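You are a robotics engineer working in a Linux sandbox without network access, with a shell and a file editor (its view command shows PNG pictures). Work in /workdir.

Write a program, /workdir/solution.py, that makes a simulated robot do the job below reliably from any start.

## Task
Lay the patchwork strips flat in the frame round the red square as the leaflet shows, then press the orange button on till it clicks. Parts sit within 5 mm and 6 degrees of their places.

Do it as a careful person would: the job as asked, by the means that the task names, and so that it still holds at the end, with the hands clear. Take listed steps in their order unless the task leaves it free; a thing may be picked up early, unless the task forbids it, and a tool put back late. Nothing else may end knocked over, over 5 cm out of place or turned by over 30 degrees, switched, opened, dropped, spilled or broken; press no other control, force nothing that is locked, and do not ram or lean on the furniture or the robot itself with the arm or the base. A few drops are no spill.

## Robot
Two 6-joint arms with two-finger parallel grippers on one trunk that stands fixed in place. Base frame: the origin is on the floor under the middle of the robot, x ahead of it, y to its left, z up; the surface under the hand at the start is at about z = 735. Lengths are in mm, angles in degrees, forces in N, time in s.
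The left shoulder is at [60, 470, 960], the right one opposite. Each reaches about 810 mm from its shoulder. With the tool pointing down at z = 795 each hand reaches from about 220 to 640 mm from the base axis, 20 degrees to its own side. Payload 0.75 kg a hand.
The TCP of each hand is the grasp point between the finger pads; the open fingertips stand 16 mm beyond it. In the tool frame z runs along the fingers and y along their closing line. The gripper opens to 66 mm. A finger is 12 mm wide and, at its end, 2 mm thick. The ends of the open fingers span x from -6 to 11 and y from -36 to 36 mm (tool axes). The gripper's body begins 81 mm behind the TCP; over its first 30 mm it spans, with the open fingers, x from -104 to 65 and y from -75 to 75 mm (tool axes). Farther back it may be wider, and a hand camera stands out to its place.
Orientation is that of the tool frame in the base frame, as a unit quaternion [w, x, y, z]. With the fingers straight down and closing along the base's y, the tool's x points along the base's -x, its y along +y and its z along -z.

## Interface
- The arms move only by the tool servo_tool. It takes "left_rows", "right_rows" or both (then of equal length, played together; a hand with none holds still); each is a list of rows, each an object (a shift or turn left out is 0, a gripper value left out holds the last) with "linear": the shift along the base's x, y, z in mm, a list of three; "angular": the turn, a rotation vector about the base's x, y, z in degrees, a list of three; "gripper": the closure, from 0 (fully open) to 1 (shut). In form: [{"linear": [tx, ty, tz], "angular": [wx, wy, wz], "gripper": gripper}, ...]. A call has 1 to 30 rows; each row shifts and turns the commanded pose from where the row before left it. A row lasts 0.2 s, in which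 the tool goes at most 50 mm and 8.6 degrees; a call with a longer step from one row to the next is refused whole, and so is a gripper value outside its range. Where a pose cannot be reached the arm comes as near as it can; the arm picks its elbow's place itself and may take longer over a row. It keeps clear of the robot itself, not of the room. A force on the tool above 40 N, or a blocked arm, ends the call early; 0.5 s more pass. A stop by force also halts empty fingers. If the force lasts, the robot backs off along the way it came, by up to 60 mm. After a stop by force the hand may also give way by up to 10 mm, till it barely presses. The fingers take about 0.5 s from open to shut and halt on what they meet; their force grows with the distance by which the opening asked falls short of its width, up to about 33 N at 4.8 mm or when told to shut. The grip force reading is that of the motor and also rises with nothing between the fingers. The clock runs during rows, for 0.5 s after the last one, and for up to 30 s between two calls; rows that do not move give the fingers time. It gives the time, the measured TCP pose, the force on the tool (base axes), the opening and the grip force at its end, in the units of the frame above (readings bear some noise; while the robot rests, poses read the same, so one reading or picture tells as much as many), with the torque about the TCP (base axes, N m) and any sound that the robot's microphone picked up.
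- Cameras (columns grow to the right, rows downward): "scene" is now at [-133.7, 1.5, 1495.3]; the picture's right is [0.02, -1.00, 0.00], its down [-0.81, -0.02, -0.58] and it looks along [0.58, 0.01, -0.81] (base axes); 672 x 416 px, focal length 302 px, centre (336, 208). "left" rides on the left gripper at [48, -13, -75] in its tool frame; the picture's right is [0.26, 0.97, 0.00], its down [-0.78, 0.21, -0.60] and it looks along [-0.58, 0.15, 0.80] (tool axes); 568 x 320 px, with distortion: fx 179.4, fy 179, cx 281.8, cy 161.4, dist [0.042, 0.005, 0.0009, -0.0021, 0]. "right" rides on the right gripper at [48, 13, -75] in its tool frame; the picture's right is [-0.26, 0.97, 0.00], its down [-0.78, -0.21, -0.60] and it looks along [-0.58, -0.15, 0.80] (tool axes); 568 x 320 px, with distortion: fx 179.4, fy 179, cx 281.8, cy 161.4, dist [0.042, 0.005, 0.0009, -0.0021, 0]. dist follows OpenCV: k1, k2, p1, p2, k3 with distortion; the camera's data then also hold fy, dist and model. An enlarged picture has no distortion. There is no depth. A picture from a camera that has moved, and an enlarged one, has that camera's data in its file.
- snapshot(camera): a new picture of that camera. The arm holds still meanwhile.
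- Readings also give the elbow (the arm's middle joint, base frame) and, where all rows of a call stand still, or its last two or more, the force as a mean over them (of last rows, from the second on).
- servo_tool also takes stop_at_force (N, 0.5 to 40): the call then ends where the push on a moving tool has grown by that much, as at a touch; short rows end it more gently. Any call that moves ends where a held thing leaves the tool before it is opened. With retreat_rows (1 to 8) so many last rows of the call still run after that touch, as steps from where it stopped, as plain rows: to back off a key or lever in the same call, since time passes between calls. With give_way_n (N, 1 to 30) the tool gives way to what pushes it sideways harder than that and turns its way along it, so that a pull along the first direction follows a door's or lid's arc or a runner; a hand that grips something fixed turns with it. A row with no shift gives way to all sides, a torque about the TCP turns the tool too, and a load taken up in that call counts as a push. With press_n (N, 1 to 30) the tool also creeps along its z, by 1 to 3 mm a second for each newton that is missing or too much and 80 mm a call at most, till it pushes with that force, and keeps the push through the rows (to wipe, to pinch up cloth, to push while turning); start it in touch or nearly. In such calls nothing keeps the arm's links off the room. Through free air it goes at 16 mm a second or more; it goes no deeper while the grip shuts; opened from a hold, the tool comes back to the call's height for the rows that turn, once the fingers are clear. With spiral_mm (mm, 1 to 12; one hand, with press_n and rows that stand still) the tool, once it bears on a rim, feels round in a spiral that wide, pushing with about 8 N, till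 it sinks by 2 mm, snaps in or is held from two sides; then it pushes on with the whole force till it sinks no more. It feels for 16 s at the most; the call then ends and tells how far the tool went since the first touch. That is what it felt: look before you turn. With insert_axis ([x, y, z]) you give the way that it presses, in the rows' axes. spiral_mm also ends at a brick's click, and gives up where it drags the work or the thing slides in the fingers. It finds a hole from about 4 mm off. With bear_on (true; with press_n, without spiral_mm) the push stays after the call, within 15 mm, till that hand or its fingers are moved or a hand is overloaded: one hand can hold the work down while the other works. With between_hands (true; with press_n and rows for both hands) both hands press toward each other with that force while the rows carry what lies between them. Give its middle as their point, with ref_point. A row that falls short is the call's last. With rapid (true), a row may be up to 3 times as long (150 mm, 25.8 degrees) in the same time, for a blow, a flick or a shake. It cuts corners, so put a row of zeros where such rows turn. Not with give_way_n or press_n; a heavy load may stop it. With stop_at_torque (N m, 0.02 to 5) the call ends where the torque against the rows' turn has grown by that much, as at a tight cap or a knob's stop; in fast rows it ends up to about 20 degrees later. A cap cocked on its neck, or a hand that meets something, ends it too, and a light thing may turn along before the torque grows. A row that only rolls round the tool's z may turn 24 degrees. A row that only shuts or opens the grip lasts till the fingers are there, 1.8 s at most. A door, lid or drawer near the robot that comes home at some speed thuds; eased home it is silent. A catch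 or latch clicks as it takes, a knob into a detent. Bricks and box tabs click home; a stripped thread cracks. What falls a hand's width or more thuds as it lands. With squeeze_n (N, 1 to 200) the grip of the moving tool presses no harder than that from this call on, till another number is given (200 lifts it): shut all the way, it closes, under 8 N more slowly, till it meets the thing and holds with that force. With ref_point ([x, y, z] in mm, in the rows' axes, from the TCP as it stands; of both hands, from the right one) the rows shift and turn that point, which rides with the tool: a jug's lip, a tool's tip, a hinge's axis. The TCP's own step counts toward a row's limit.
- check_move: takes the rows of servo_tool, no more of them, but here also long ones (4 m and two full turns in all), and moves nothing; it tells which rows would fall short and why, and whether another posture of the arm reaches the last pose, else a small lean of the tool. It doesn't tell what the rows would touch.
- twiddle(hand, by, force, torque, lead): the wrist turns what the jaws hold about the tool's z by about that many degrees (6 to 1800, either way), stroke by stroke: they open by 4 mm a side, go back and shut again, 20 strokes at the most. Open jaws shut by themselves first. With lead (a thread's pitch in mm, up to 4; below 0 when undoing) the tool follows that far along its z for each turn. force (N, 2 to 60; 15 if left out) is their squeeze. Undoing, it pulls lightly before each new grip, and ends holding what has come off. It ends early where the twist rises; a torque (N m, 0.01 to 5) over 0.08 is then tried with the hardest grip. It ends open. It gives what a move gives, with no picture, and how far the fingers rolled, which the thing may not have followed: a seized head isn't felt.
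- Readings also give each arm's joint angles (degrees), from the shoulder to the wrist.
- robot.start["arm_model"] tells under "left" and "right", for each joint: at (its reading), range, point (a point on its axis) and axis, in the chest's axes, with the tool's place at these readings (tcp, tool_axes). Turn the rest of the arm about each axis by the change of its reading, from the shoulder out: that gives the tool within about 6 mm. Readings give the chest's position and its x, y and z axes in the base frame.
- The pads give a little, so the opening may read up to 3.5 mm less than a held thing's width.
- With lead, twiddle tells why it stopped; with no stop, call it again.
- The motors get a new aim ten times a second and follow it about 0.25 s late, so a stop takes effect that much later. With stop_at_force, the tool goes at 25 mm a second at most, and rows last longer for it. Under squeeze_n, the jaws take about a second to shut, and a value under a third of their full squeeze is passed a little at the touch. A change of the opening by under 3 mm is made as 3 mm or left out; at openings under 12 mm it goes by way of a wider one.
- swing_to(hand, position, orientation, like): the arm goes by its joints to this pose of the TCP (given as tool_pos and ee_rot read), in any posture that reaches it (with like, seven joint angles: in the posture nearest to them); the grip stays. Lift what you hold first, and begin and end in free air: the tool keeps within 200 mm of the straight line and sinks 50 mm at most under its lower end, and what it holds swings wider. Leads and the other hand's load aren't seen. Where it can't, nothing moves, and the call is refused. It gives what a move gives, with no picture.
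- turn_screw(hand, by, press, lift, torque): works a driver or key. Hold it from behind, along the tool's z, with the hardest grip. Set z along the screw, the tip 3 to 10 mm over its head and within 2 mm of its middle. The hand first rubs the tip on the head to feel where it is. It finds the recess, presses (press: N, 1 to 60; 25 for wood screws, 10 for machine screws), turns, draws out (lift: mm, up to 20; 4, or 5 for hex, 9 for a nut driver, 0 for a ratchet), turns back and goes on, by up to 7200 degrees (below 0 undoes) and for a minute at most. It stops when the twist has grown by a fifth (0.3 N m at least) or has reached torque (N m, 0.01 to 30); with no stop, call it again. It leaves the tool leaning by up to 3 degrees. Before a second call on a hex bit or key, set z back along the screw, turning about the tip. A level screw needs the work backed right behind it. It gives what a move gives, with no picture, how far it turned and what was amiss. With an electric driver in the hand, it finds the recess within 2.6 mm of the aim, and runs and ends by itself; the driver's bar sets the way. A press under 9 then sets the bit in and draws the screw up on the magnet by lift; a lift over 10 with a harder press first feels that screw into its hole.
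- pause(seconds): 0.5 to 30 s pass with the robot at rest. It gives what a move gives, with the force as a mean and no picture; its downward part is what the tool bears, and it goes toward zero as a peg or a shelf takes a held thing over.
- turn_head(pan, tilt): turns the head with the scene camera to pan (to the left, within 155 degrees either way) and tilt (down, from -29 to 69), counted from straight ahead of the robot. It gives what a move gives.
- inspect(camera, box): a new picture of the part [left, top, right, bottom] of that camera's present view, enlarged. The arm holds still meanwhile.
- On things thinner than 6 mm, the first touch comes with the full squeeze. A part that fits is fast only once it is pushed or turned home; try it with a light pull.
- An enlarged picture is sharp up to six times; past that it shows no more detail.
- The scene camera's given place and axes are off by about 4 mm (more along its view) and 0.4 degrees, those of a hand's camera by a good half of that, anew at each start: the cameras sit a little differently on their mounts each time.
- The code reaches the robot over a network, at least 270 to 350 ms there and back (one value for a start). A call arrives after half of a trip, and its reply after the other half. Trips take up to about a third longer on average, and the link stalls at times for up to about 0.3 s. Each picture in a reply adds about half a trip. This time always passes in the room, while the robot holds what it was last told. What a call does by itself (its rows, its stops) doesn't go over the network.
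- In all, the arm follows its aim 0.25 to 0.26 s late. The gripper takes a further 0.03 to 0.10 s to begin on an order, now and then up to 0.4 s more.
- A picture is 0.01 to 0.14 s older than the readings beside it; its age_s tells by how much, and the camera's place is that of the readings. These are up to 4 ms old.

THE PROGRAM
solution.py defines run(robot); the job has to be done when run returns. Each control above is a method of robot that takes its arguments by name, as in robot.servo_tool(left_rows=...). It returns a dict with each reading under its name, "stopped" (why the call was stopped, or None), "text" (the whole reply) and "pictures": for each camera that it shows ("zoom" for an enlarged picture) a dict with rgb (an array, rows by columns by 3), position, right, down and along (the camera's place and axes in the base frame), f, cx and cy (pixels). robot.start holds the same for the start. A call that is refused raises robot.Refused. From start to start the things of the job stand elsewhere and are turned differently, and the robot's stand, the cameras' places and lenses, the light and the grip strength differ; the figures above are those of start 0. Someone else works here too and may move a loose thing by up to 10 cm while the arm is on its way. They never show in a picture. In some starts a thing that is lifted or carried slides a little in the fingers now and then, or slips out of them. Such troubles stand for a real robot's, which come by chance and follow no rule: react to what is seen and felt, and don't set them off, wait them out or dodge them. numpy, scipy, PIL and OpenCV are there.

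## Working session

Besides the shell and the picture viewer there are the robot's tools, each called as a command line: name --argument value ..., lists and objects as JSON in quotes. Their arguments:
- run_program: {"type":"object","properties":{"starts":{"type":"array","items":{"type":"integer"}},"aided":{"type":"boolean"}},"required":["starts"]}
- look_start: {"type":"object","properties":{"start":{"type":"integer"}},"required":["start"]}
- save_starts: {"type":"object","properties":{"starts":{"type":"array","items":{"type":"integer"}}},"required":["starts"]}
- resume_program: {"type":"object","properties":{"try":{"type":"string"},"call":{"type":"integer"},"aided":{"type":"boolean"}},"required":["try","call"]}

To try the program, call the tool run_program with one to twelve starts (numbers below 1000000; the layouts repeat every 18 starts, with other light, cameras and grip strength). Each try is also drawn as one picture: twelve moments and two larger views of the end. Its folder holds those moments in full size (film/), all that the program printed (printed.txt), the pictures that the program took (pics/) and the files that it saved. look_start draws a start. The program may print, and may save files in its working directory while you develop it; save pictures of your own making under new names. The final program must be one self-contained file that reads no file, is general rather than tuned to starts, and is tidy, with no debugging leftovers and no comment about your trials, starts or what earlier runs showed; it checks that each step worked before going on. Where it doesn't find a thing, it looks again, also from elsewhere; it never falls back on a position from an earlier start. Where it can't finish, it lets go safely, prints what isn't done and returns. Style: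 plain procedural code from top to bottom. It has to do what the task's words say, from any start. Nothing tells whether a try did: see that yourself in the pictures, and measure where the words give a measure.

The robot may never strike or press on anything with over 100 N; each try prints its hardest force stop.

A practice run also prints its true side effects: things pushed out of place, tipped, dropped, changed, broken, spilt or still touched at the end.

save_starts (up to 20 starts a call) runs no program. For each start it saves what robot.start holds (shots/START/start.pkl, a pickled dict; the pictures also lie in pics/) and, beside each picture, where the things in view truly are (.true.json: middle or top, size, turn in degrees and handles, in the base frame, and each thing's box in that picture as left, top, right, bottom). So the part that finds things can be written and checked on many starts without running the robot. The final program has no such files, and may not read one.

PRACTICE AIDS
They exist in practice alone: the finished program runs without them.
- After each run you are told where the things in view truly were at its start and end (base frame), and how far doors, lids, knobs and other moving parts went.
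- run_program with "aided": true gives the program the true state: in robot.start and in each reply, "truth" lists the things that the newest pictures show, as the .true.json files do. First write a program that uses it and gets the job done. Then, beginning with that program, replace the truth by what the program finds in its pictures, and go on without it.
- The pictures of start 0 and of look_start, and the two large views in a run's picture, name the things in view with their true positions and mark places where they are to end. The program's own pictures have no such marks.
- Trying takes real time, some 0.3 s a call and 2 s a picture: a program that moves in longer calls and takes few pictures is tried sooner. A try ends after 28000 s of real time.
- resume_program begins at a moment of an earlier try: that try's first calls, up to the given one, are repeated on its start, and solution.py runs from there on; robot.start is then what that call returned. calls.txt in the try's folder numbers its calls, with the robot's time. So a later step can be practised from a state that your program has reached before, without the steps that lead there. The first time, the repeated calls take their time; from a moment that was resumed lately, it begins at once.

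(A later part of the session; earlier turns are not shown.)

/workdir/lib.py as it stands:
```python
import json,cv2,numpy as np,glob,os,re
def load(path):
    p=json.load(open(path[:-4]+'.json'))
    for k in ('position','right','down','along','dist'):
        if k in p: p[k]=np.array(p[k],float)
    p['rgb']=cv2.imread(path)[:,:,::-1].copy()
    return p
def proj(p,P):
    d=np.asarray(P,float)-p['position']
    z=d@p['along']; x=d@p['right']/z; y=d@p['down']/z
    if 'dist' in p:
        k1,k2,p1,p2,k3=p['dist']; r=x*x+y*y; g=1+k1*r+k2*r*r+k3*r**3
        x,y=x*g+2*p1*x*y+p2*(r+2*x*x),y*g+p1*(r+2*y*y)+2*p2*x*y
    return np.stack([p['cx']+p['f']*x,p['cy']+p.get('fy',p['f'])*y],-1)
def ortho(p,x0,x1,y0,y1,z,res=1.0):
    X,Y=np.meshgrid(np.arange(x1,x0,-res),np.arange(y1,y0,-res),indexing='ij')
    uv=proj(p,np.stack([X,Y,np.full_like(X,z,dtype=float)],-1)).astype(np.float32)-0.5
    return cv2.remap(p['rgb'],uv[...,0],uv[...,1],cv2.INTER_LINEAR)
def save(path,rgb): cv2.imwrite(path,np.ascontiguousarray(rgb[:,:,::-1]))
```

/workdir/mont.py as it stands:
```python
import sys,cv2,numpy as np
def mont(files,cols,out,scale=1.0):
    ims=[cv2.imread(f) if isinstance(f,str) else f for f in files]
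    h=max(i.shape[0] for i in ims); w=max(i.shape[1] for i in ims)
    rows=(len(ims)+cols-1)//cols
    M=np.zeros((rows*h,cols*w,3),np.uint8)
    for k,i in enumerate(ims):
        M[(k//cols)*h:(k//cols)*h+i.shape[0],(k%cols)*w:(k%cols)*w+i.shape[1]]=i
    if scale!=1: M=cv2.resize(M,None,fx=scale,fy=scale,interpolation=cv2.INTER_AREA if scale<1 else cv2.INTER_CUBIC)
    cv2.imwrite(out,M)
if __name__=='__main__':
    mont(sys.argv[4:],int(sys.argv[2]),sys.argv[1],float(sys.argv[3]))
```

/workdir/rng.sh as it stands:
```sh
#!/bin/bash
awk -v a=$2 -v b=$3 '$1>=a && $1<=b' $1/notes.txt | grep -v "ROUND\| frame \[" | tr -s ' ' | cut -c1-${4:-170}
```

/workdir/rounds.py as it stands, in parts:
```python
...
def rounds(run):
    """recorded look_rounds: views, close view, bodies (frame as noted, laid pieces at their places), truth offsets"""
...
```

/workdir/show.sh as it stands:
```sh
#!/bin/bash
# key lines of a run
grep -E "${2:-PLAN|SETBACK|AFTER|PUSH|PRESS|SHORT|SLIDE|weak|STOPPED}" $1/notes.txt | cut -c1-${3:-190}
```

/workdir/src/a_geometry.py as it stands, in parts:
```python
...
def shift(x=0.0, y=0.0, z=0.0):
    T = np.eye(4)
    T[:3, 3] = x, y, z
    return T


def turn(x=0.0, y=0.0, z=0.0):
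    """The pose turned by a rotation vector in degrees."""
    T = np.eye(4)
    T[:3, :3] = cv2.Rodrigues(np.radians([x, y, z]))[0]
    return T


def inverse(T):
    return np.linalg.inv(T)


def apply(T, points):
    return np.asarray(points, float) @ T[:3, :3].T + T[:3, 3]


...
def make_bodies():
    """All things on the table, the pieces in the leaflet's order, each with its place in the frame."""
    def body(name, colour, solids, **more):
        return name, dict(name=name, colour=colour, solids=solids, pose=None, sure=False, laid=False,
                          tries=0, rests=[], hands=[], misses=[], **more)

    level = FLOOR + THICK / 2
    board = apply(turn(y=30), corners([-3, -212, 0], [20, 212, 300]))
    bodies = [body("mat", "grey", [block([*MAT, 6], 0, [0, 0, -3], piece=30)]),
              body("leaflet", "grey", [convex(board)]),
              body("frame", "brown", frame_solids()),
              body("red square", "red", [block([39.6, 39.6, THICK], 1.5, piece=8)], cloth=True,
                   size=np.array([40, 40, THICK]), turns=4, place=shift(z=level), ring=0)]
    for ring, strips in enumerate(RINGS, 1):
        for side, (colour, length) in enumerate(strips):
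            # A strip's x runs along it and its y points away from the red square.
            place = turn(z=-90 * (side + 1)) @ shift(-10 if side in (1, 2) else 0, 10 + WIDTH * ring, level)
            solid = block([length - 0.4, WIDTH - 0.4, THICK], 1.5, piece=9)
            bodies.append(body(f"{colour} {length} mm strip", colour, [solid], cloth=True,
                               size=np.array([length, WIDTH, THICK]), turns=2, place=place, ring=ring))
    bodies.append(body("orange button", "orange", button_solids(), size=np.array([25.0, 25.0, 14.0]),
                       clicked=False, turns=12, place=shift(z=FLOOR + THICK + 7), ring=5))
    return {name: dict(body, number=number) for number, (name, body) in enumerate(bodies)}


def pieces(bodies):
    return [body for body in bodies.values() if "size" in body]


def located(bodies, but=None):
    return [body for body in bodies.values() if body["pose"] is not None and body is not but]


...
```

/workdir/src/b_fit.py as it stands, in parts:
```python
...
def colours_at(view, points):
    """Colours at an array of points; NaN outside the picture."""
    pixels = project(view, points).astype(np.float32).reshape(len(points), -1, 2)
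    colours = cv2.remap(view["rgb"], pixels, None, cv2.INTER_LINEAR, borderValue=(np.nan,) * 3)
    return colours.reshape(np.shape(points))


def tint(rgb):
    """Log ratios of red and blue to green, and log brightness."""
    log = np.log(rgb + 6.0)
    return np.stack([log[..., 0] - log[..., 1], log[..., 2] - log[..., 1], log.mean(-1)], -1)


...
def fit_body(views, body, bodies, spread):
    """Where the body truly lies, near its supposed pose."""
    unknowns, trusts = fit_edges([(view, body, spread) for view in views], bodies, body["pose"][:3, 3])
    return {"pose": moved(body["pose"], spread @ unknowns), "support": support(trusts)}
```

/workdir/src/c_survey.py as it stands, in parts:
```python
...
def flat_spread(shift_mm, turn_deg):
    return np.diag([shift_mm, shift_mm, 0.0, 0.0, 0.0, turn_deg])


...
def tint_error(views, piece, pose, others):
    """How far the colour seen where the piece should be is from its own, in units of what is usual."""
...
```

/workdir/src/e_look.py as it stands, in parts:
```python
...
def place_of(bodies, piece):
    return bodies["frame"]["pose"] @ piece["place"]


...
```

View /workdir/pics/m.png

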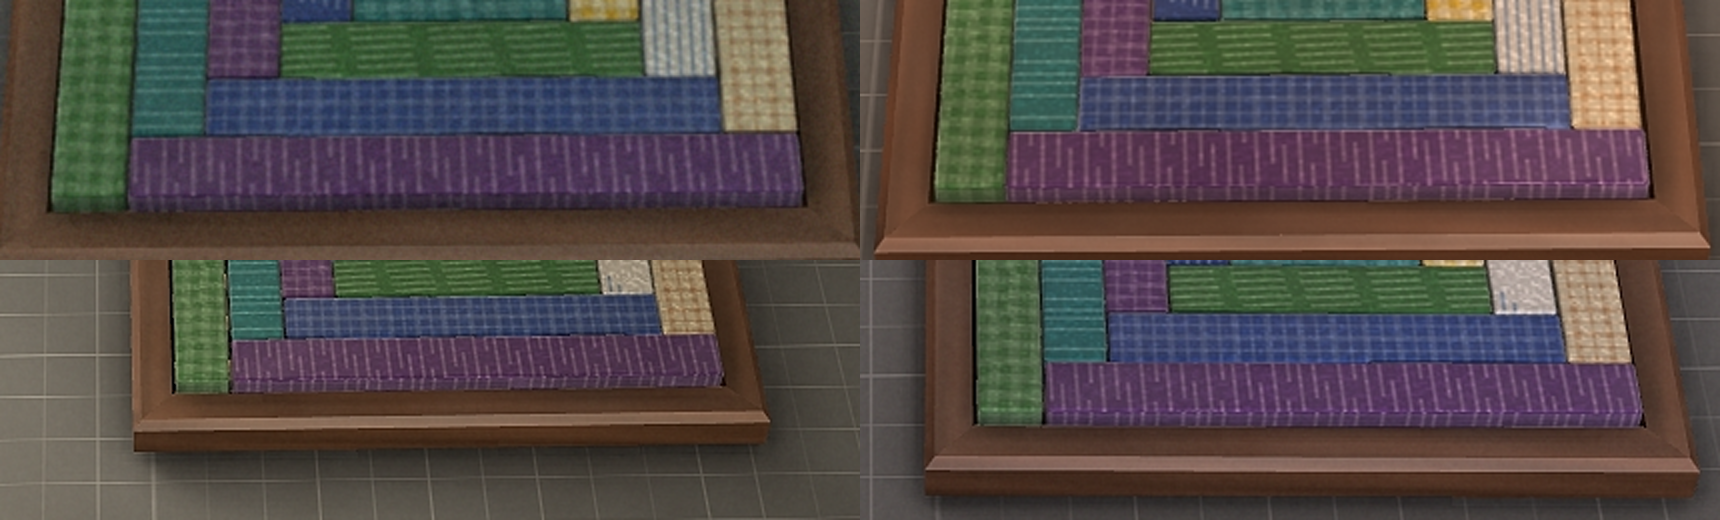

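```bash
cd /workdir && python3 mont.py pics/m.png 1 1 runs/027_start30/look0629.jpg runs/027_start30/look0642.jpg; ./show.sh runs/027_start460 "PLAN|SETBACK|AFTER|PUSH|SHORT" 125 | awk '$1>330 && $1<1060' | sed 's/ mm strip//; s/slant/sl/; s/ roll 0//' | tr -s ' '
```

```text
346 AFTER yellow 100 False True 0.82
351 PLAN yellow 100 right frame cost -0.03 direct -0.03 grip [4.6 0. 7. ] sl 0 [ 417.2 -106. ]
381 AFTER yellow 100 True [-0.3 1.1 -1.1 -0. ] 0.84
384 PLAN green 100 right mat cost 3.07 direct inf grip [ -4.6 180. 7. ] sl 0 [ 545.1 -464. ]
387 SETBACK the green 100 lies otherwise than it seemed
392 PLAN green 100 right mat cost 8.05 direct inf grip [ -3. 180. 0.] sl 0 roll -90 [ 571.8 -460.2]
404 SETBACK the table does not look as it did
413 PLAN green 100 right mat cost 2.81 direct inf grip [4.6 0. 7. ] sl 0 [ 546.4 -425.2]
416 SETBACK the green 100 lies otherwise than it seemed
421 PLAN green 100 right mat cost 8.17 direct inf grip [3. 0. 0.] sl 0 roll 90 [ 525.9 -445. ]
444 AFTER green 100 False True 0.83
450 PLAN green 100 right frame cost 0.19 direct 0.19 grip [-16.6 180. 7. ] sl 0 [357.9 -65. ]
476 AFTER green 100 True [-0. 0.1 -0. 0. ] 0.85
479 PLAN purple 120 right frame cost 0.08 direct 0.08 grip [ 6.1 0. 14. ] sl 0 [408.9 -5.9]
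509 AFTER purple 120 True [ 0.1 -0.4 0.5 0. ] 0.82
512 PLAN pink 120 left frame cost 0.83 direct 0.83 grip [-20.8 180. 28. ] sl 0 [478.1 -57.1]
536 SETBACK the hand has come down on something
545 PUSH yellow 100 0 [16.8 -0.6 2. -0. ]
561 AFTER yellow 100 True [-0.6 -2.9 2.9 0. ] 0.76
564 PLAN pink 120 left frame cost 2.33 direct 2.33 grip [-20.8 180. 28. ] sl 0 [478.1 -56.9]
589 SETBACK the hand has come down on something
598 PLAN pink 120 left frame cost 3.99 direct 3.99 grip [-20.8 180. 28. ] sl 0 [478.1 -56.9]
621 SETBACK the hand has come down on something
630 PLAN pink 120 left mat cost 4.59 direct 5.47 grip [ 5.9 180. 14. ] sl 0 [388.8 -10.5]
653 AFTER pink 120 False True 0.95
658 PLAN pink 120 right frame cost 0.38 direct 0.38 grip [-18.1 180. 14. ] sl 0 [478.1 -57. ]
683 SETBACK the hand has come down on something
693 PLAN pink 120 right frame cost 2.14 direct 2.14 grip [18.1 0. 14. ] sl 0 [478.1 -57. ]
734 AFTER pink 120 True [ 1.2 3. -3. -0. ] 0.91
737 PUSH yellow 100 1 [ 5. 6.1 -5.7 0. ]
746 SETBACK the hand has come down on something
751 PUSH yellow 100 0 [ 6.6 6.2 -5.8 0. ]
768 AFTER yellow 100 True [ 2. 0.7 -0. 0. ] 0.64
771 PUSH cream 80 1 [ 1.5 19.1 -17.9 -0. ]
788 AFTER cream 80 True [ 0.4 -0.1 0.7 0. ] 0.95
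791 PLAN white 140 right frame cost -0.03 direct -0.03 grip [4.6 0. 7. ] sl 0 [ 415.9 -125.7]
818 AFTER white 140 True [ 0.9 -0.2 0.4 0. ] 0.91
821 PLAN yellow 100 right mat cost 14.64 direct inf grip [ 39.9 180. -21. ] sl 0 [ 444.2 -223.2]
830 SETBACK the hand has come down on something
835 PLAN yellow 100 right mat cost 15.42 direct inf grip [ 31.9 180. 14. ] sl 16 [ 403.3 -230.1]
838 SETBACK the yellow 100 lies otherwise than it seemed
843 PLAN yellow 100 right mat cost 15.23 direct inf grip [43.5 0. 21. ] sl 16 [ 393.4 -240.6]
853 SETBACK the hand has come down on something
858 PLAN green 100 right mat cost 10.95 direct 27.83 grip [-43.5 180. 21. ] sl 8 [382.6 -34.9]
861 SETBACK the green 100 lies otherwise than it seemed
866 PLAN yellow 100 right mat cost 12.81 direct inf grip [ 41.5 180. -28. ] sl 0 [ 401.8 -225.7]
875 SETBACK the hand has come down on something
880 PLAN yellow 100 right mat cost 14.55 direct inf grip [ 31.4 180. 7. ] sl 16 [ 430.8 -231.1]
883 SETBACK the yellow 100 lies otherwise than it seemed
888 PUSH yellow 100 1 [ 0.9 23.8 -23.2 -0. ]
897 SETBACK the hand has come down on something
902 PLAN green 100 left mat cost 4.01 direct inf grip [-7.4 0. 7. ] sl 0 [362.2 151.1]
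925 AFTER green 100 False True 0.82
930 PLAN yellow 100 left mat cost 13.26 direct 30.6 grip [ 41.5 180. -28. ] sl 16 [432. -75.5]
945 SETBACK the hand has come down on something
950 PUSH white 140 0 [ 7.3 -5.3 5.9 0. ]
967 AFTER white 140 True [-0.5 0.7 -0.6 -0. ] 0.72
970 PUSH white 140 2 [-0.6 -7.8 7.9 -0. ]
986 AFTER white 140 True [-0.2 -0.8 0.9 -0. ] 0.88
989 PUSH yellow 100 1 [ -0.7 22.7 -22.6 -0. ]
1005 AFTER yellow 100 True [ 0.2 0.7 -0.5 -0. ] 0.85
1008 PLAN green 100 left frame cost 0.38 direct 0.38 grip [ -0.2 0. -14. ] sl 0 [357.3 -64.2]
1036 AFTER green 100 True [-0.4 -0.6 0.7 0. ] 0.73
1039 PLAN blue 140 left mat cost 4.01 direct inf grip [ 13.9 180. -21. ] sl 0 [428.3 230.1]
```

View /workdir/pics/m.png

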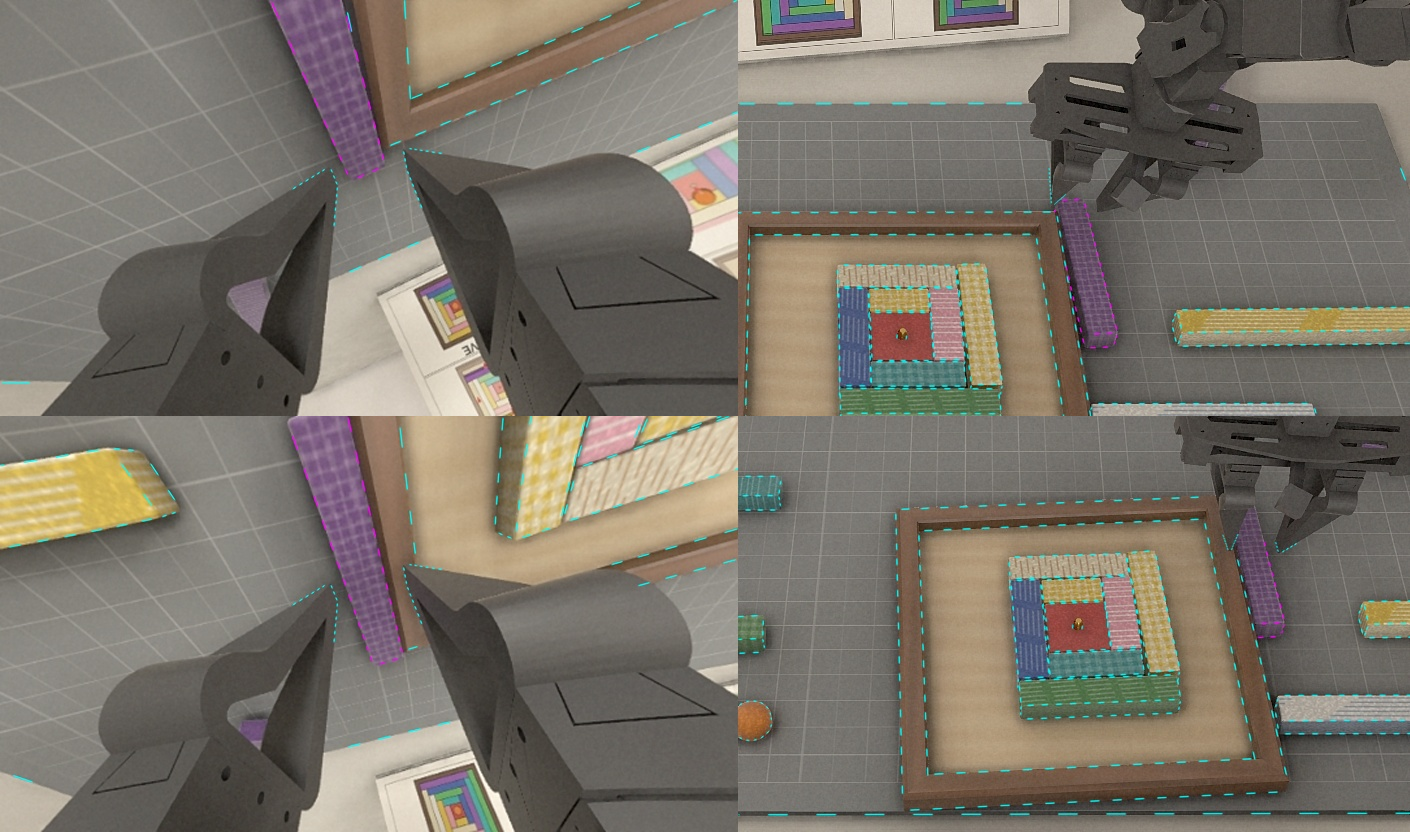

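```bash
cd /workdir && ./rng.sh runs/027_start460 520 545 200; grep ROUND runs/027_start460/notes.txt | awk '$1>500 && $1<830' | tr -s ' ' | cut -c1-330;  ./rng.sh runs/027_start460 575 589 200; ls runs/027_start460 | grep -E "(look|round)05[2-9]" | tr '\n' ' '
```

```text
520 miss [ 1.3 -1.5 1.1 -0.2 -0.1 -0. ] -0.8
521 miss [ 0.6 0. -0.8 -0.2 -0.2 -0.1] -0.8
522 shut 18.6 depth 7.57
523 travel 21 0.0
526 look [-2. -0.1 -3.1 0.1 0. -0. ] marks 0.60/178 fing 0.80/20 piece 0.84/18 0.78/34 g 0 [0.8, 0.82] [-0.2 -0.4 -0.8 -0.2 0.4 0.2] ERR [ 0.4 -0.4 0.4] yaw -0.0 tilt 4/3
527 miss [1.4 0.1 1.5 0.5 0.1 0. ] -1.3
529 look [-0.3 -1.8 0. -0.1 0. -0.3] marks 0.62/168 fing 0.82/23 piece 0.80/18 0.80/33 g 0 [0.8, 0.8] [-0.1 -0.2 -0.4 0. 0.2 0.1] ERR [ 0.2 -0.1 0.2] yaw -0.0 tilt 0/1
530 miss [ 2.2 -1. 7.3 -0.5 -0.3 0.5] 0.9
531 miss [ 1.9 -0.8 7. -0.7 -0.3 0.5] 3.4
532 miss [ 1.3 -1.5 7.3 -0.2 -0.3 0.1] 4.2
533 miss [ 0.8 -0.8 7.3 -0.2 -0.2 -0. ] 3.6
534 miss [ 1.7 -1.2 6.7 -0.8 -0.3 0.6] 5.5
535 miss [ 2.6 -2.2 6.7 -0.9 -0.5 0.2] 8.5
536 SETBACK the hand has come down on something
537 travel 21 0.0
539 miss [ 0.6 0.1 3.4 -0.1 0. -0.1] -1.4
541 travel 14 0.0
545 found pink 120 mm strip [335.4 176.1 749. ] True 0.98 [1.4] ERR [-0.6 -0. 0. ] yaw 0.2 tilt 0/0
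545 wide yellow 100 mm strip 0.97 [ 0.9 -8.2 0. 0. 0. -9.2] ERR [-0.6 0.1 0. ] yaw 0.4 tilt 0/0
545 PUSH yellow 100 mm strip 0 [16.8 -0.6 2. -0. ]
545 STAND right [ 417.1 -117.2 771. 89.1 0. 0. ] 0.0
545 travel 16 0.0
512 ROUND frame [408.1 -55.9] -0.95 re40(-0.6 -0.9 -0.2d) ye40(-0.4 -0.9 -0.1d) pi60(0.4 -0.7 -0.2d) te60(-0.3 -0.7 0.3d) bl80(0.1 -0.8 -0.7d) cr80(-0.2 -1.3 -0.2d) ye100(0.3 -0.7 -0.5d) gr100(0.1 -0.7 0.1d) pu120(-0.5 -0.6 -0.6d)
545 ROUND frame [408.1 -55.8] -0.94 re40(-0.7 -1.0 -0.5d) ye40(-0.5 -1.2 -0.0d) pi60(0.2 -0.7 -0.4d) te60(-0.3 -0.9 0.3d) bl80(-0.1 -0.9 -0.9d) cr80(-1.3 -0.8 -0.3d)![ 20.3 -16.9 0. ] ye100(1.3 -8.8 -9.7d) gr100(0.1 -0.8 0.1d) pu120(-0.5 -0.6 -0.5d)
564 ROUND frame [408.1 -55.8] -0.94 re40(-0.4 -0.1 -0.0d) ye40(-0.5 0.2 -0.2d) pi60(0.1 0.3 0.3d) te60(-0.5 0.5 0.3d) bl80(-0.1 0.1 -0.8d) cr80(-1.5 -0.0 -0.4d)![ 20.3 -16.9 0. ] ye100(3.1 0.9 0.1d) gr100(-0.2 -0.8 -0.4d) pu120(-0.5 -0.4 -0.6d)
598 ROUND frame [408.1 -55.8] -0.94 re40(-0.5 -0.1 0.1d) ye40(-0.5 0.3 -0.1d) pi60(0.1 0.3 0.3d) te60(-0.5 0.5 0.2d) bl80(-0.2 0.0 -0.7d) cr80(-1.4 0.1 -0.4d)![ 24.3 -19.8 0. ] ye100(3.2 0.9 0.1d) gr100(-0.3 -0.8 -0.4d) pu120(-0.6 -0.4 -0.6d)
630 ROUND frame [408.1 -55.9] -0.94 re40(-0.4 -0.1 0.2d) ye40(-0.5 0.4 -0.1d) pi60(0.1 0.4 0.4d) te60(-0.6 0.6 0.2d) bl80(-0.1 0.0 -0.6d) cr80(-1.4 0.1 -0.5d)![ 21.3 -14.8 0. ] ye100(3.2 0.9 0.1d) gr100(-0.2 -0.7 -0.5d) pu120(-0.5 -0.3 -0.6d)
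658 ROUND frame [408.1 -55.8] -0.95 re40(-0.5 -0.1 0.2d) ye40(-0.4 0.2 -0.1d) pi60(0.1 0.3 0.4d) te60(-0.5 0.4 0.1d) bl80(-0.1 -0.0 -0.4d) cr80(-1.4 0.6 -0.5d)![ 21.3 -14.8 0. ] ye100(3.2 0.8 0.2d) gr100(-0.1 -1.1 -0.5d) pu120(-0.5 -0.3 -0.6d)
693 ROUND frame [408.1 -55.9] -0.94 re40(-0.6 -0.1 0.1d) ye40(-0.5 0.2 -0.0d) pi60(0.1 0.3 0.4d) te60(-0.6 0.4 0.1d) bl80(-0.1 -0.1 -0.4d) cr80(-1.5 0.7 -0.3d)![ 17.3 -18.9 0. ] ye100(3.2 0.9 0.2d) gr100(-0.2 -1.1 -0.4d) pu120(-0.5 -0.3 -0.6d)
737 ROUND frame [407.1 -55.6] -1.02 re40(-0.7 0.0 -5.8d) ye40(-0.6 -1.5 -1.4d) pi60(-4.8 -1.7 -2.1d) te60(-4.1 1.1 -0.6d) bl80(-0.1 2.0 0.2d) cr80(-1.1 2.3 -0.8d)![ -3.5 -28.2 0. ] ye100(-5.9 -3.8 -1.5d)![-27.1 -2.3 0. ] gr100(-3.2 -2.2 -0.6d)![-16.8 0.8 0. ] pu120(-0.3 2.0 -0.2d) pi120(0.8 -3.3 -0.2d)
751 ROUND frame [407.2 -55.6] -1.02 re40(-0.8 0.1 -5.8d) ye40(-0.6 -1.5 -1.8d) pi60(-4.8 -1.7 -2.1d) te60(-4.3 1.2 -1.0d) bl80(-0.1 2.0 0.2d) cr80(-1.2 2.4 -1.0d)![ -2.5 -28.2 0. ] ye100(-6.0 -5.2 -1.7d)![-28.1 -3.3 0. ] gr100(-3.5 -0.8 -0.7d)![-16.8 0.8 0. ] pu120(-0.3 2.1 -0.1d) pi120(0.8 -3.4 -0.2d)
771 ROUND frame [407.2 -55.5] -1.01 re40(-0.4 0.2 -5.4d) ye40(-0.4 -1.3 -3.0d) pi60(-4.3 -0.3 -2.6d)![-4.5 1.1 0. ] te60(-4.1 2.0 -1.5d) bl80(-0.1 1.9 0.0d) cr80(-1.9 -18.5 -5.1d) ye100(-0.6 0.1 -2.7d)![-27.2 1.7 0. ] gr100(-3.3 2.9 -0.9d)![-16.9 1.8 0. ] pu120(-0.2 2.1 -0.1d) pi120(0.9 -3.3 -0.3d)
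791 ROUND frame [407.1 -55.5] -1.04 re40(-0.7 0.2 -4.5d) ye40(-1.0 -1.2 -3.5d) pi60(-4.4 -0.2 -2.5d) te60(-4.1 2.0 -1.8d) bl80(0.1 2.0 0.1d) cr80(-1.2 0.4 -2.6d) ye100(0.4 0.1 -2.7d)![-27.1 1.7 0. ] gr100(-3.1 2.8 -1.3d)![-16.9 1.8 0. ] pu120(-0.2 2.1 -0.2d) pi120(0.9 -3.3 -0.3d)
821 ROUND frame [407.1 -55.5] -1.02 re40(-0.6 0.2 -2.9d) ye40(-0.9 0.0 -2.6d) pi60(-3.6 0.2 -1.1d) te60(-4.1 1.8 -1.8d) bl80(0.2 2.0 -0.4d) cr80(-0.9 0.3 -2.5d) gr100(-3.4 0.9 -1.6d)![-16.9 1.8 0. ] pu120(-0.2 2.0 -0.2d) pi120(1.5 -1.5 -0.2d)![2. 1.3 0. ] wh140(0.1 -0.2 -0.7d)
576 look [-0.5 1.1 -0.7 0.1 -0.2 0.3] marks 0.75/174 fing 0.81/20 piece 0.78/19 0.80/34 g 0 [0.79, 0.8] [-0.2 -0.3 -0.5 0.2 0.3 0. ] ERR [-0.6 -0.7 0.3] yaw 0.3 tilt 4/4
577 miss [ 0. -1.5 -3.7 0.1 0.2 -0. ] -0.5
578 miss [-0.9 1.7 -3.4 0.4 0.1 0.1] -1.6
579 miss [ 0.1 -0.2 3.6 -0.1 -0.2 -0.2] -0.9
580 miss [ 0.4 0.6 1. 0.2 0.1 -0. ] -1.3
582 look [-0.7 -2.3 0.1 -0.2 0. -0.5] marks 0.74/160 fing 0.78/23 piece 0.78/20 0.81/33 g 0 [0.8, 0.81] [-0.1 -0.2 -0.1 0.2 0.2 0.2] ERR [ 0. -0.8 0.6] yaw -0.2 tilt 0/0
583 miss [ 1.5 -1.1 6.4 -0.9 -0.1 0.5] 2.7
584 miss [ 1.2 -1.5 6.6 -0.3 -0.1 0.1] 2.9
585 miss [ 1.8 -1.5 6.3 -0.6 -0.4 0.3] 4.7
586 miss [ 1.2 -1.1 6.5 -0.4 -0.2 -0. ] 2.7
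587 miss [ 1.4 -1.2 6.4 -0.6 -0.5 0. ] 4.3
588 miss [ 1.5 -2. 6.2 -0.2 -0.5 0. ] 8.6
589 SETBACK the hand has come down on something
look0526.jpg look0529.jpg look0548.jpg look0551.jpg look0561.jpg look0567.jpg look0570.jpg look0576.jpg look0582.jpg round0545.jpg round0564.jpg round0598.jpg 
```

```bash
cd /workdir && python3 - <<'E'
import cv2,numpy as np
r='runs/027_start460/'
a=cv2.imread(r+'look0529.jpg')
b=np.hstack([cv2.resize(cv2.imread(r+f'round{n:04d}.jpg')[40:600,180:860],(470,387),interpolation=cv2.INTER_AREA) for n in (545,598,791)])
cv2.imwrite('pics/m.png',np.vstack([a[:,:1410],b]))
E
```

```text
(no output)
```

View /workdir/pics/m.png

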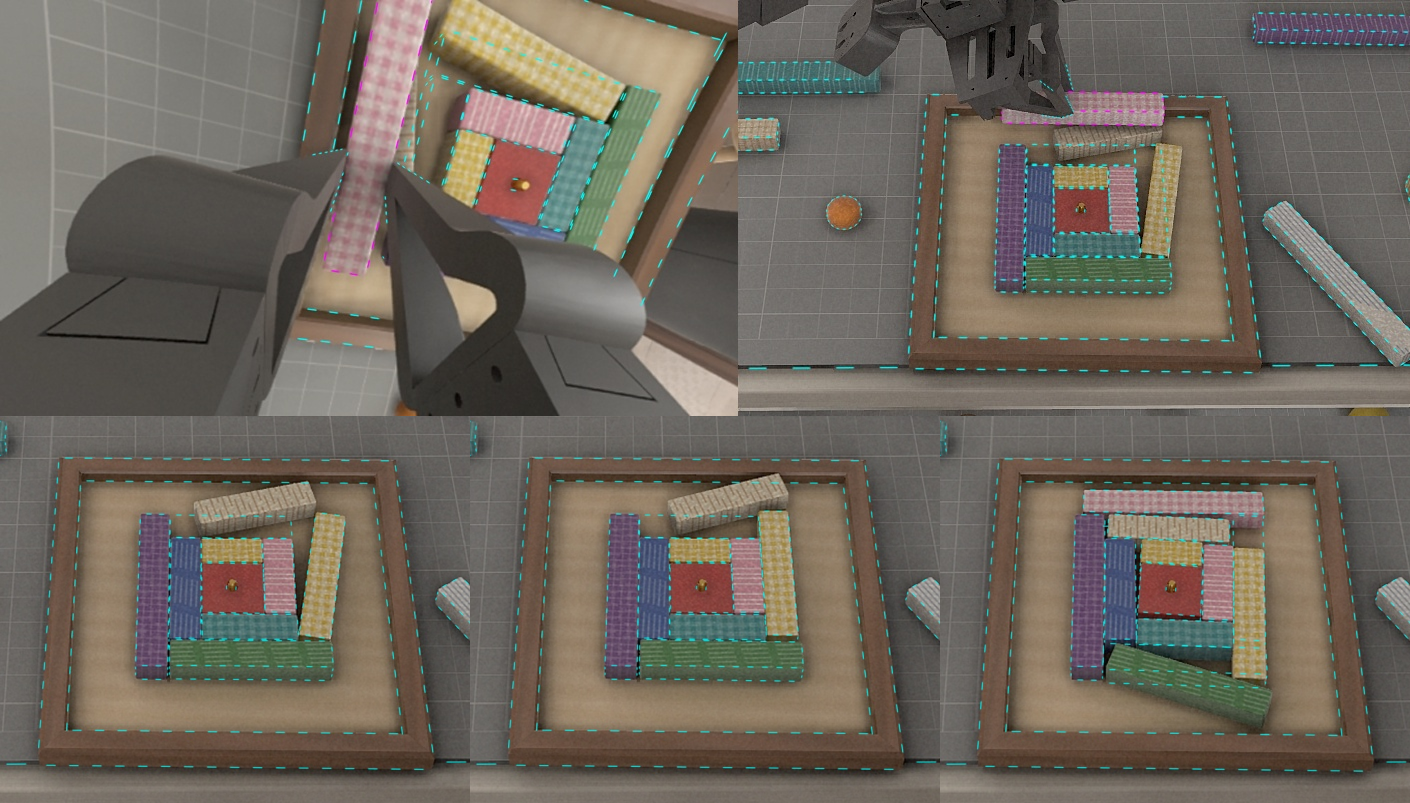

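```bash
cd /workdir && cat src/b_fit.py; cat rounds.py
```

```text
# ---------------------------------------------------------------- fitting models to pictures

SCAN = 32              # samples to either side of an edge


def as_view(picture):
    pose = np.eye(4)
    pose[:3] = np.array([picture[key] for key in ("right", "down", "along", "position")], float).T
    pose[:3, :3] = Rotation.from_matrix(pose[:3, :3]).as_matrix()
    return {"rgb": np.asarray(picture["rgb"], np.float32), "pose": pose, "grey": np.zeros(2),
            "n": BOT.n if "BOT" in globals() else 0,  # dev
            "f": np.array([picture["f"], picture.get("fy", picture["f"])]),
            "centre": np.array([picture["cx"], picture["cy"]]) - 0.5,
            "dist": np.array(picture.get("dist", np.zeros(5)), float), "covers": []}


def moved_view(view, motion):
    covers = [dict(cover, pose=motion @ cover["pose"]) for cover in view["covers"]]
    return dict(view, pose=motion @ view["pose"], covers=covers)


def project(view, points):
    """Pixels of points; far outside the picture for those behind the camera."""
    local = apply(inverse(view["pose"]), points)
    depth = np.maximum(local[..., 2], 0.2 * np.linalg.norm(local, axis=-1))
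    x, y = local[..., 0] / depth, local[..., 1] / depth
    k1, k2, p1, p2, k3 = view["dist"]
    r = x * x + y * y
    gain = 1 + r * (k1 + r * (k2 + r * k3))
    bent = np.stack([x * gain + 2 * p1 * x * y + p2 * (r + 2 * x * x),
                     y * gain + p1 * (r + 2 * y * y) + 2 * p2 * x * y], -1)
    return np.where(local[..., 2:] > 0, bent * view["f"] + view["centre"], -9999)


def colours_at(view, points):
    """Colours at an array of points; NaN outside the picture."""
    pixels = project(view, points).astype(np.float32).reshape(len(points), -1, 2)
    colours = cv2.remap(view["rgb"], pixels, None, cv2.INTER_LINEAR, borderValue=(np.nan,) * 3)
    return colours.reshape(np.shape(points))


def tint(rgb):
    """Log ratios of red and blue to green, and log brightness."""
    log = np.log(rgb + 6.0)
    return np.stack([log[..., 0] - log[..., 1], log[..., 2] - log[..., 1], log.mean(-1)], -1)


def outline(eye, body):
    """Pieces of the body's edges that face the eye: middle, half length, normal, and whether a crease."""
    start = apply(inverse(body["pose"]), eye)
    found = []
    for solid in body["solids"]:
        middle, half, first, second = solid["edges"].transpose(1, 0, 2)
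        sight = unit(start - middle)
        facing = np.sort([(first * sight).sum(1), (second * sight).sum(1)], axis=0)
        # Cloth that is seen at a grazing angle does not show its colour.
        grazing = 0.2 * body.get("cloth", False)
        rim = (facing[0] < grazing) & (facing[1] >= grazing)
        crease = (facing[0] > 0.25) & body.get("cloth", False)
        outward = unit(first + second)
        normal = unit(np.cross(half, sight))
        downward = (first - second) * np.sign((second - first) @ body["pose"][2, :3] + 1e-9)[:, None]
        normal *= np.sign((normal * np.where(rim[:, None], outward, downward)).sum(1, keepdims=True) + 1e-9)
        middle = middle + solid["radius"] * np.where(rim[:, None], normal, outward)
        found.append(np.c_[middle, half, normal, crease][rim | crease])
    found = np.concatenate(found)
    axes = body["pose"][:3, :3]
    return apply(body["pose"], found[:, :3]), found[:, 3:6] @ axes.T, found[:, 6:9] @ axes.T, found[:, 9] > 0


def lever(points, normals, origin):
    """How far each point goes along its normal per unit of a twist about origin."""
    return np.c_[normals, np.radians(np.cross(points - origin, normals))]


def either_side(profile, widths):
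    """Means of each profile over so many samples before and after each sample."""
    index, each = np.arange(2 * SCAN + 1), np.arange(len(profile))[:, None]
    width = np.minimum(np.maximum(widths.round().astype(int), 1)[:, None], np.minimum(index, 2 * SCAN - index))
    total = np.cumsum(profile, 1) - profile / 2
    count = np.maximum(width, 1)[..., None]
    return (total - total[each, index - width]) / count, (total[each, index + width] - total) / count


def contrast(inside, outside):
    """How much two patches differ in tint, brightness and roughness."""
    change = (tint(inside[..., :3]) - tint(outside[..., :3])) * [1, 1, 0.6]
    return np.hypot(np.linalg.norm(change, axis=-1), inside[..., 3] - outside[..., 3])


def scan_edges(view, body, spread, bodies, origin, scale):
    """For each visible piece of the body's edges, how edge-like the picture is at each offset across it."""
    eye = view["pose"][:3, 3]
    middle, half, normal, crease = outline(eye, body)
    others = [b for b in bodies if b["name"] != body["name"]] + view["covers"]
    probes = np.concatenate([middle + 0.7 * half, middle - 0.7 * half])
    seen = np.isfinite(colours_at(view, probes)[:, 0])
    if seen.any():
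        seen &= ~(hidden(eye, probes, others, 2.5) | hidden(eye, probes, [body], 12.0))
    seen = seen.reshape(2, -1).all(0)
    sight = unit(middle - eye)
    pixel = np.linalg.norm(middle - eye, axis=1) * (sight @ view["pose"][:3, 2]) / view["f"][0]
    seen &= (pixel > 0) & (pixel < 2.6) & (np.linalg.norm(np.cross(half, sight), axis=1) > 0.6 * pixel)
    if not seen.any():
        return None
    middle, half, normal, crease, pixel = (a[seen] for a in (middle, half, normal, crease, pixel))
    effect = lever(middle, normal, origin) @ spread
    step = np.maximum(np.maximum(0.5 * pixel, 0.15), (3 * scale * np.linalg.norm(effect, axis=1) + 5) / SCAN)
    across = np.arange(-SCAN, SCAN + 1)[None, :, None, None] * (step[:, None] * normal)[:, None, None]
    along = np.linspace(-0.9, 0.9, 10)[None, None, :, None] * half[:, None, None]
    samples = colours_at(view, middle[:, None, None] + across + along)
    blind = np.isnan(samples[..., 0]).any(2)
    samples = np.nan_to_num(samples)
    profile = np.dstack([samples.mean(2), np.log(samples[..., 2] + 6).std(2), blind])

    inside, outside = either_side(profile, np.maximum(1.6, 2.5 * pixel) / step)
    strength = contrast(inside, outside)
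    if body.get("cloth"):
        # The pattern of the cloth makes edges too, but they vanish over a wider stretch.
        strength = np.minimum(strength, 1.3 * contrast(*either_side(profile, 5.0 / step)))
    own = np.array(TINTS[body["colour"]])
    apart = np.linalg.norm(tint(np.array([inside, outside])[..., :3])[..., :2] - view["grey"] - own, axis=-1)
    strength *= 0.1 + 0.9 * bell(np.maximum(apart[0], apart[1] * crease[:, None]), 0.12 + 0.35 * np.linalg.norm(own))
    strength[inside[..., 4] + outside[..., 4] > 0] = 0
    slope = (np.gradient(profile[..., :3], axis=1) * unit(outside[..., :3] - inside[..., :3])).sum(-1)
    return {"effect": effect, "step": step, "pixel": pixel, "score": strength / (strength + 0.15),
            "slope": ndimage.gaussian_filter1d(slope, 1.0, axis=1)}


def search_edges(effect, step, score):
    """A rough guess at the unknowns, by trying many at random, six unknowns at a time."""
    random, guess = np.random.default_rng(0), np.zeros(effect.shape[1])
    for first in range(0, len(guess), 6):
        part = effect[:, first:first + 6]
        each = np.flatnonzero(abs(part).sum(1) > 0)
        if len(each) == 0:
            continue
        tries = random.normal(size=(3000, part.shape[1]))
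        tries[:1000] *= 0.4
        for blur, scatter in ((3.0, 0.3), (2.0, 0.15), (1.2, 0.07), (0.8, 0.03), (0.6, 0.0)):
            smooth = ndimage.gaussian_filter1d(score ** 2, blur, axis=1)
            at = np.rint((effect[each] @ guess + tries @ part[each].T) / step[each]).astype(int) + SCAN
            merit = smooth[each, np.clip(at, 0, 2 * SCAN)].mean(1) * np.exp(-0.008 * (tries ** 2).sum(1))
            best = tries[np.argsort(-merit)[:40]]
            tries = np.r_[best, np.repeat(best, 25, 0) + scatter * random.normal(size=(1000, part.shape[1]))]
        guess[first:first + 6] = best[0]
    return guess


def match_edges(scans, start, search):
    """The unknowns that lay the models' edges on those of the pictures, and how well each edge agrees."""
    effect, step, pixel, score, slope = (np.concatenate([s[key] for s in scans])
                                         for key in ("effect", "step", "pixel", "score", "slope"))
    each, index = np.arange(len(step)), np.arange(-SCAN, SCAN + 1)
    noise = 0.3 + 0.4 * pixel
    change = search_edges(effect, step, score) if search else 0 * start
    for window in (3.0, 2.0, 1.5):
        gap = (index * step[:, None] - (effect @ change)[:, None]) / noise[:, None]
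        peak = np.argmax(score * bell(gap, 2.5 * window), 1)
        near = bell(index + SCAN - peak[:, None], 2.5) * np.maximum(slope, 1e-3) ** 2
        offset = step * (near @ index) / near.sum(1)
        for _ in range(4):
            trust = ramp(score[each, peak], 0, 0.4) ** 2
            trust /= (1 + ((offset - effect @ change) / (window * noise)) ** 2) ** 2
            weighted = effect.T * trust / noise ** 2 / 3
            change = np.linalg.solve(weighted @ effect + np.eye(len(start)), weighted @ offset - start)
    return start + change, trust


def about(origin, twist):
    """The motion that a twist about origin makes."""
    return moved(shift(*origin), twist) @ shift(*-origin)


def fit_edges(links, bodies, origin):
    """Fits unknowns of unit spread to pictures.

    A link (view, body, spread) says that in this view the body is off by the twist spread @ unknowns about
    origin. Returns the unknowns and, for each link, how well each visible edge agrees (0 to 1).
    """
    unknowns = np.zeros(links[0][2].shape[1])
    for scale in (1.0, 0.4):
        scans = []
        for view, body, spread in links:
            back = inverse(about(origin, spread @ unknowns))
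            scans.append(scan_edges(moved_view(view, back), body, spread, bodies, origin, scale))
        if not any(scans):
            return 0 * unknowns, [np.zeros(0) for _ in links]
        unknowns, trust = match_edges([scan for scan in scans if scan], unknowns, scale == 1.0)
    return unknowns, np.split(trust, np.cumsum([len(scan["step"]) if scan else 0 for scan in scans])[:-1])


def support(trusts):
    """The share of the visible edges that agree."""
    return np.concatenate(trusts).sum() / max(sum(map(len, trusts)), 4)


def fit_body(views, body, bodies, spread):
    """Where the body truly lies, near its supposed pose."""
    unknowns, trusts = fit_edges([(view, body, spread) for view in views], bodies, body["pose"][:3, 3])
    return {"pose": moved(body["pose"], spread @ unknowns), "support": support(trusts)}
from cases import *
def rounds(run):
    """recorded look_rounds: views, close view, bodies (frame as noted, laid pieces at their places), truth offsets"""
    c=next(cases(run)); P={e['n']:(e,p) for e,p in run_pics(run)}
    for l in open(run+'/notes.txt'):
        m=re.match(r'(\d+) ROUND frame \[(.*?)\] (\S+)(.*)',l)
        if not m: continue
        n=int(m[1]); B=make_bodies()
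        for k in('mat','leaflet'): B[k].update(pose=c['poses'][k][0],sure=k=='mat')
        B['frame'].update(pose=shift(*map(float,m[2].split()),MAT_Z)@turn(z=float(m[3])),sure=True)
        view=lambda k:dict(as_view(load(P[k][1])),pose=c['far']['pose'],grey=c['far']['grey'])
        k=n-1
        while P[k][0]['kw']['box'][2]-P[k][0]['kw']['box'][0]<200: k-=1
        T=P[n][0]['out'].get('truth') or []; fr=[t for t in T if t['name'].startswith('patchwork')]; true={}
        for p in pieces(B):
            if ' %s%d('%(p['colour'][:2],p['size'][0]) in m[4]:
                p.update(pose=place_of(B,p),sure=True,laid=True)
                for t in T:
                    if fr and t['name'].split()[0]==p['colour'] and abs(max(t['size'])-p['size'][0])<3:
                        F=shift(*fr[0]['centre'][:2],MAT_Z)@turn(z=float(m[3])); true[p['name']]=(apply(inverse(F@p['place']),t['centre']),t['tilt'])
        yield dict(n=n,B=B,views=lambda k=k:[view(k-1),view(k)],close=lambda n=n:view(n),true=true,frame=fr[0] if fr else None)
```

```bash
cd /workdir && cat > t45.py <<'E'
from rounds import *
from collections import defaultdict
import dev; dev.note=lambda *a:None; dev.dev_err=lambda *a:''
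def believed(run):
    out={}
    for l in open(run+'/notes.txt'):
        m=re.match(r'(\d+) ROUND',l)
        if m: out[int(m[1])]={k:(float(x),float(y),float(a),bool(up)) for k,x,y,a,up in re.findall(r' (\w\w\d+)\((\S+) (\S+) (\S+?)d( UP)?\)',l)}
    return out
def rounds2(run):
    bel=believed(run)
    for R in rounds(run):
        B=R['B']; F=B['frame']['pose']; R['err']={}
        for p in pieces(B):
            k='%s%d'%(p['colour'][:2],p['size'][0])
            if k in bel[R['n']]:
                x,y,a,up=bel[R['n']][k]; p['pose']=F@shift(x,y)@p['place']@turn(z=a); p['sure']=not up
                if p['name'] in R['true'] and not up: R['err'][p['name']]=R['true'][p['name']][0]-(inverse(place_of(B,p))@p['pose'])[:3,3]
        yield R
if __name__=='__main__':
    rows=[]
    for run in sorted(glob.glob('runs/02[567]_*'))[int(sys.argv[1])::2]:
        try: RR=list(rounds2(run))
        except StopIteration: continue
        for R in RR:
            if not R['err']: continue
            B=R['B']; v=R['close']()
            for name,e in R['err'].items():
                p=B[name]; others=located(B,but=p)
                f=fit_body([v],p,others,flat_spread(1.3,0.3+50/p['size'][0]))
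                pts=apply(f['pose'],np.mgrid[-0.5:0.5:complex(0,int(p['size'][0])),-0.5:0.5:12j,0.5:1].reshape(3,-1).T*(p['size']-[6,8,0]))
                col=colours_at(v,pts).reshape(-1,10*12,3).mean(1)
                rows.append((run[5:],R['n'],name,e,f['support'],tint_error([v],p,f['pose'],others),tint(col),B['frame']['pose'][:2,3]))
    pickle.dump(rows,open(f'/tmp/laid{sys.argv[1]}.pkl','wb')); print(len(rows))
E
export OMP_NUM_THREADS=1 OPENBLAS_NUM_THREADS=1; (timeout 560 python3 t45.py 0 & timeout 560 python3 t45.py 1; wait)
```

```text
4664
4753
```

```bash
cd /workdir && cat > t46.py <<'E'
import pickle,numpy as np
np.set_printoptions(precision=2,suppress=True,linewidth=200)
R=sum((pickle.load(open(f'/tmp/laid{k}.pkl','rb')) for k in (0,1)),[])
last={}; good=[]; seen=set()
for run,n,name,e,s,te,t,fr in R:
    bad=np.linalg.norm(e)>5; k=(run,name)
    if k in last:
        s0,t0,f0=last[k]; d=np.linalg.norm((t-t0)*[1,1,.5],axis=1); ds=s-s0; mv=np.linalg.norm(fr-f0)>10
    else: d=np.zeros(1); ds=0; mv=False
    if bad and k not in seen: print(run,n,name[:11],e,'sup %.2f ds %.2f te %.2f dmax %.3f dmean %.3f'%(s,ds,te,d.max(),d.mean()),mv); seen.add(k)
    if not bad: seen.discard(k); good.append((s,ds,d.max(),d.mean(),mv)); last[k]=(s,t,fr)
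g=np.array(good); P=[.1,1,5,25,50,75,95,99,99.9]
for i,l in enumerate(['sup','ds','dmax','dmean']): print(l,np.percentile(g[g[:,4]==0,i],P),np.percentile(g[g[:,4]==1,i],P))
E
python3 t46.py
```

```text
025_start10 585 cream 80 mm [8.25 1.06 0.  ] sup 0.71 ds -0.26 te 0.25 dmax 0.106 dmean 0.026 False
025_start10 624 yellow 100  [0.43 9.4  0.  ] sup 0.51 ds -0.11 te 0.59 dmax 0.279 dmean 0.122 False
025_start10 683 yellow 40 m [10.95  6.08  0.  ] sup 0.68 ds -0.31 te 0.73 dmax 0.349 dmean 0.157 False
025_start10 683 pink 60 mm  [1.22 5.88 0.  ] sup 0.31 ds -0.63 te 0.66 dmax 0.362 dmean 0.141 False
025_start2 466 cream 80 mm [17.24 -1.22  0.  ] sup 0.25 ds -0.69 te 0.26 dmax 0.124 dmean 0.039 True
025_start8 403 cream 80 mm [ 9.44 12.72  0.  ] sup 0.50 ds -0.44 te 0.90 dmax 0.323 dmean 0.265 False
027_start30 392 cream 80 mm [33.55  0.43  0.  ] sup 0.46 ds -0.47 te 0.31 dmax 0.194 dmean 0.080 True
027_start460 545 cream 80 mm [16.05 21.59  0.  ] sup 0.51 ds -0.38 te 0.44 dmax 0.426 dmean 0.322 False
027_start460 737 yellow 100  [21.17 -1.49  0.  ] sup 0.75 ds -0.18 te 0.55 dmax 0.253 dmean 0.080 False
027_start460 737 green 100 m [ 3.01 13.65  0.  ] sup 0.44 ds -0.23 te 0.93 dmax 0.611 dmean 0.383 False
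025_start14 596 cream 80 mm [20.32  5.45  0.  ] sup 0.45 ds -0.48 te 0.29 dmax 0.156 dmean 0.109 False
025_start14 611 yellow 100  [ 9.54 -1.21 10.  ] sup 0.73 ds 0.00 te 0.53 dmax 0.000 dmean 0.000 False
025_start7 466 yellow 100  [2.11 3.12 4.  ] sup 0.60 ds 0.00 te 0.16 dmax 0.000 dmean 0.000 False
025_start7 525 yellow 100  [-1.5   2.82  4.  ] sup 0.50 ds -0.04 te 0.17 dmax 0.013 dmean 0.007 False
025_start7 633 yellow 100  [-1.96  2.43  4.  ] sup 0.59 ds 0.07 te 0.20 dmax 0.009 dmean 0.005 False
027_start41 679 yellow 160  [ 0.09 -3.8   5.  ] sup 0.61 ds 0.00 te 0.52 dmax 0.000 dmean 0.000 False
sup [0.39 0.54 0.66 0.8  0.87 0.92 0.96 0.98 0.99] [0.52 0.6  0.7  0.8  0.86 0.91 0.95 0.97 0.99]
ds [-0.43 -0.28 -0.11 -0.02  0.    0.02  0.11  0.28  0.48] [-0.26 -0.21 -0.13 -0.05 -0.01  0.02  0.1   0.15  0.26]
dmax [0.   0.   0.   0.   0.01 0.01 0.31 0.84 1.04] [0.01 0.01 0.01 0.03 0.04 0.06 0.1  0.21 0.22]
dmean [0.   0.   0.   0.   0.   0.01 0.11 0.48 0.72] [0.   0.01 0.01 0.02 0.03 0.04 0.07 0.14 0.17]
```

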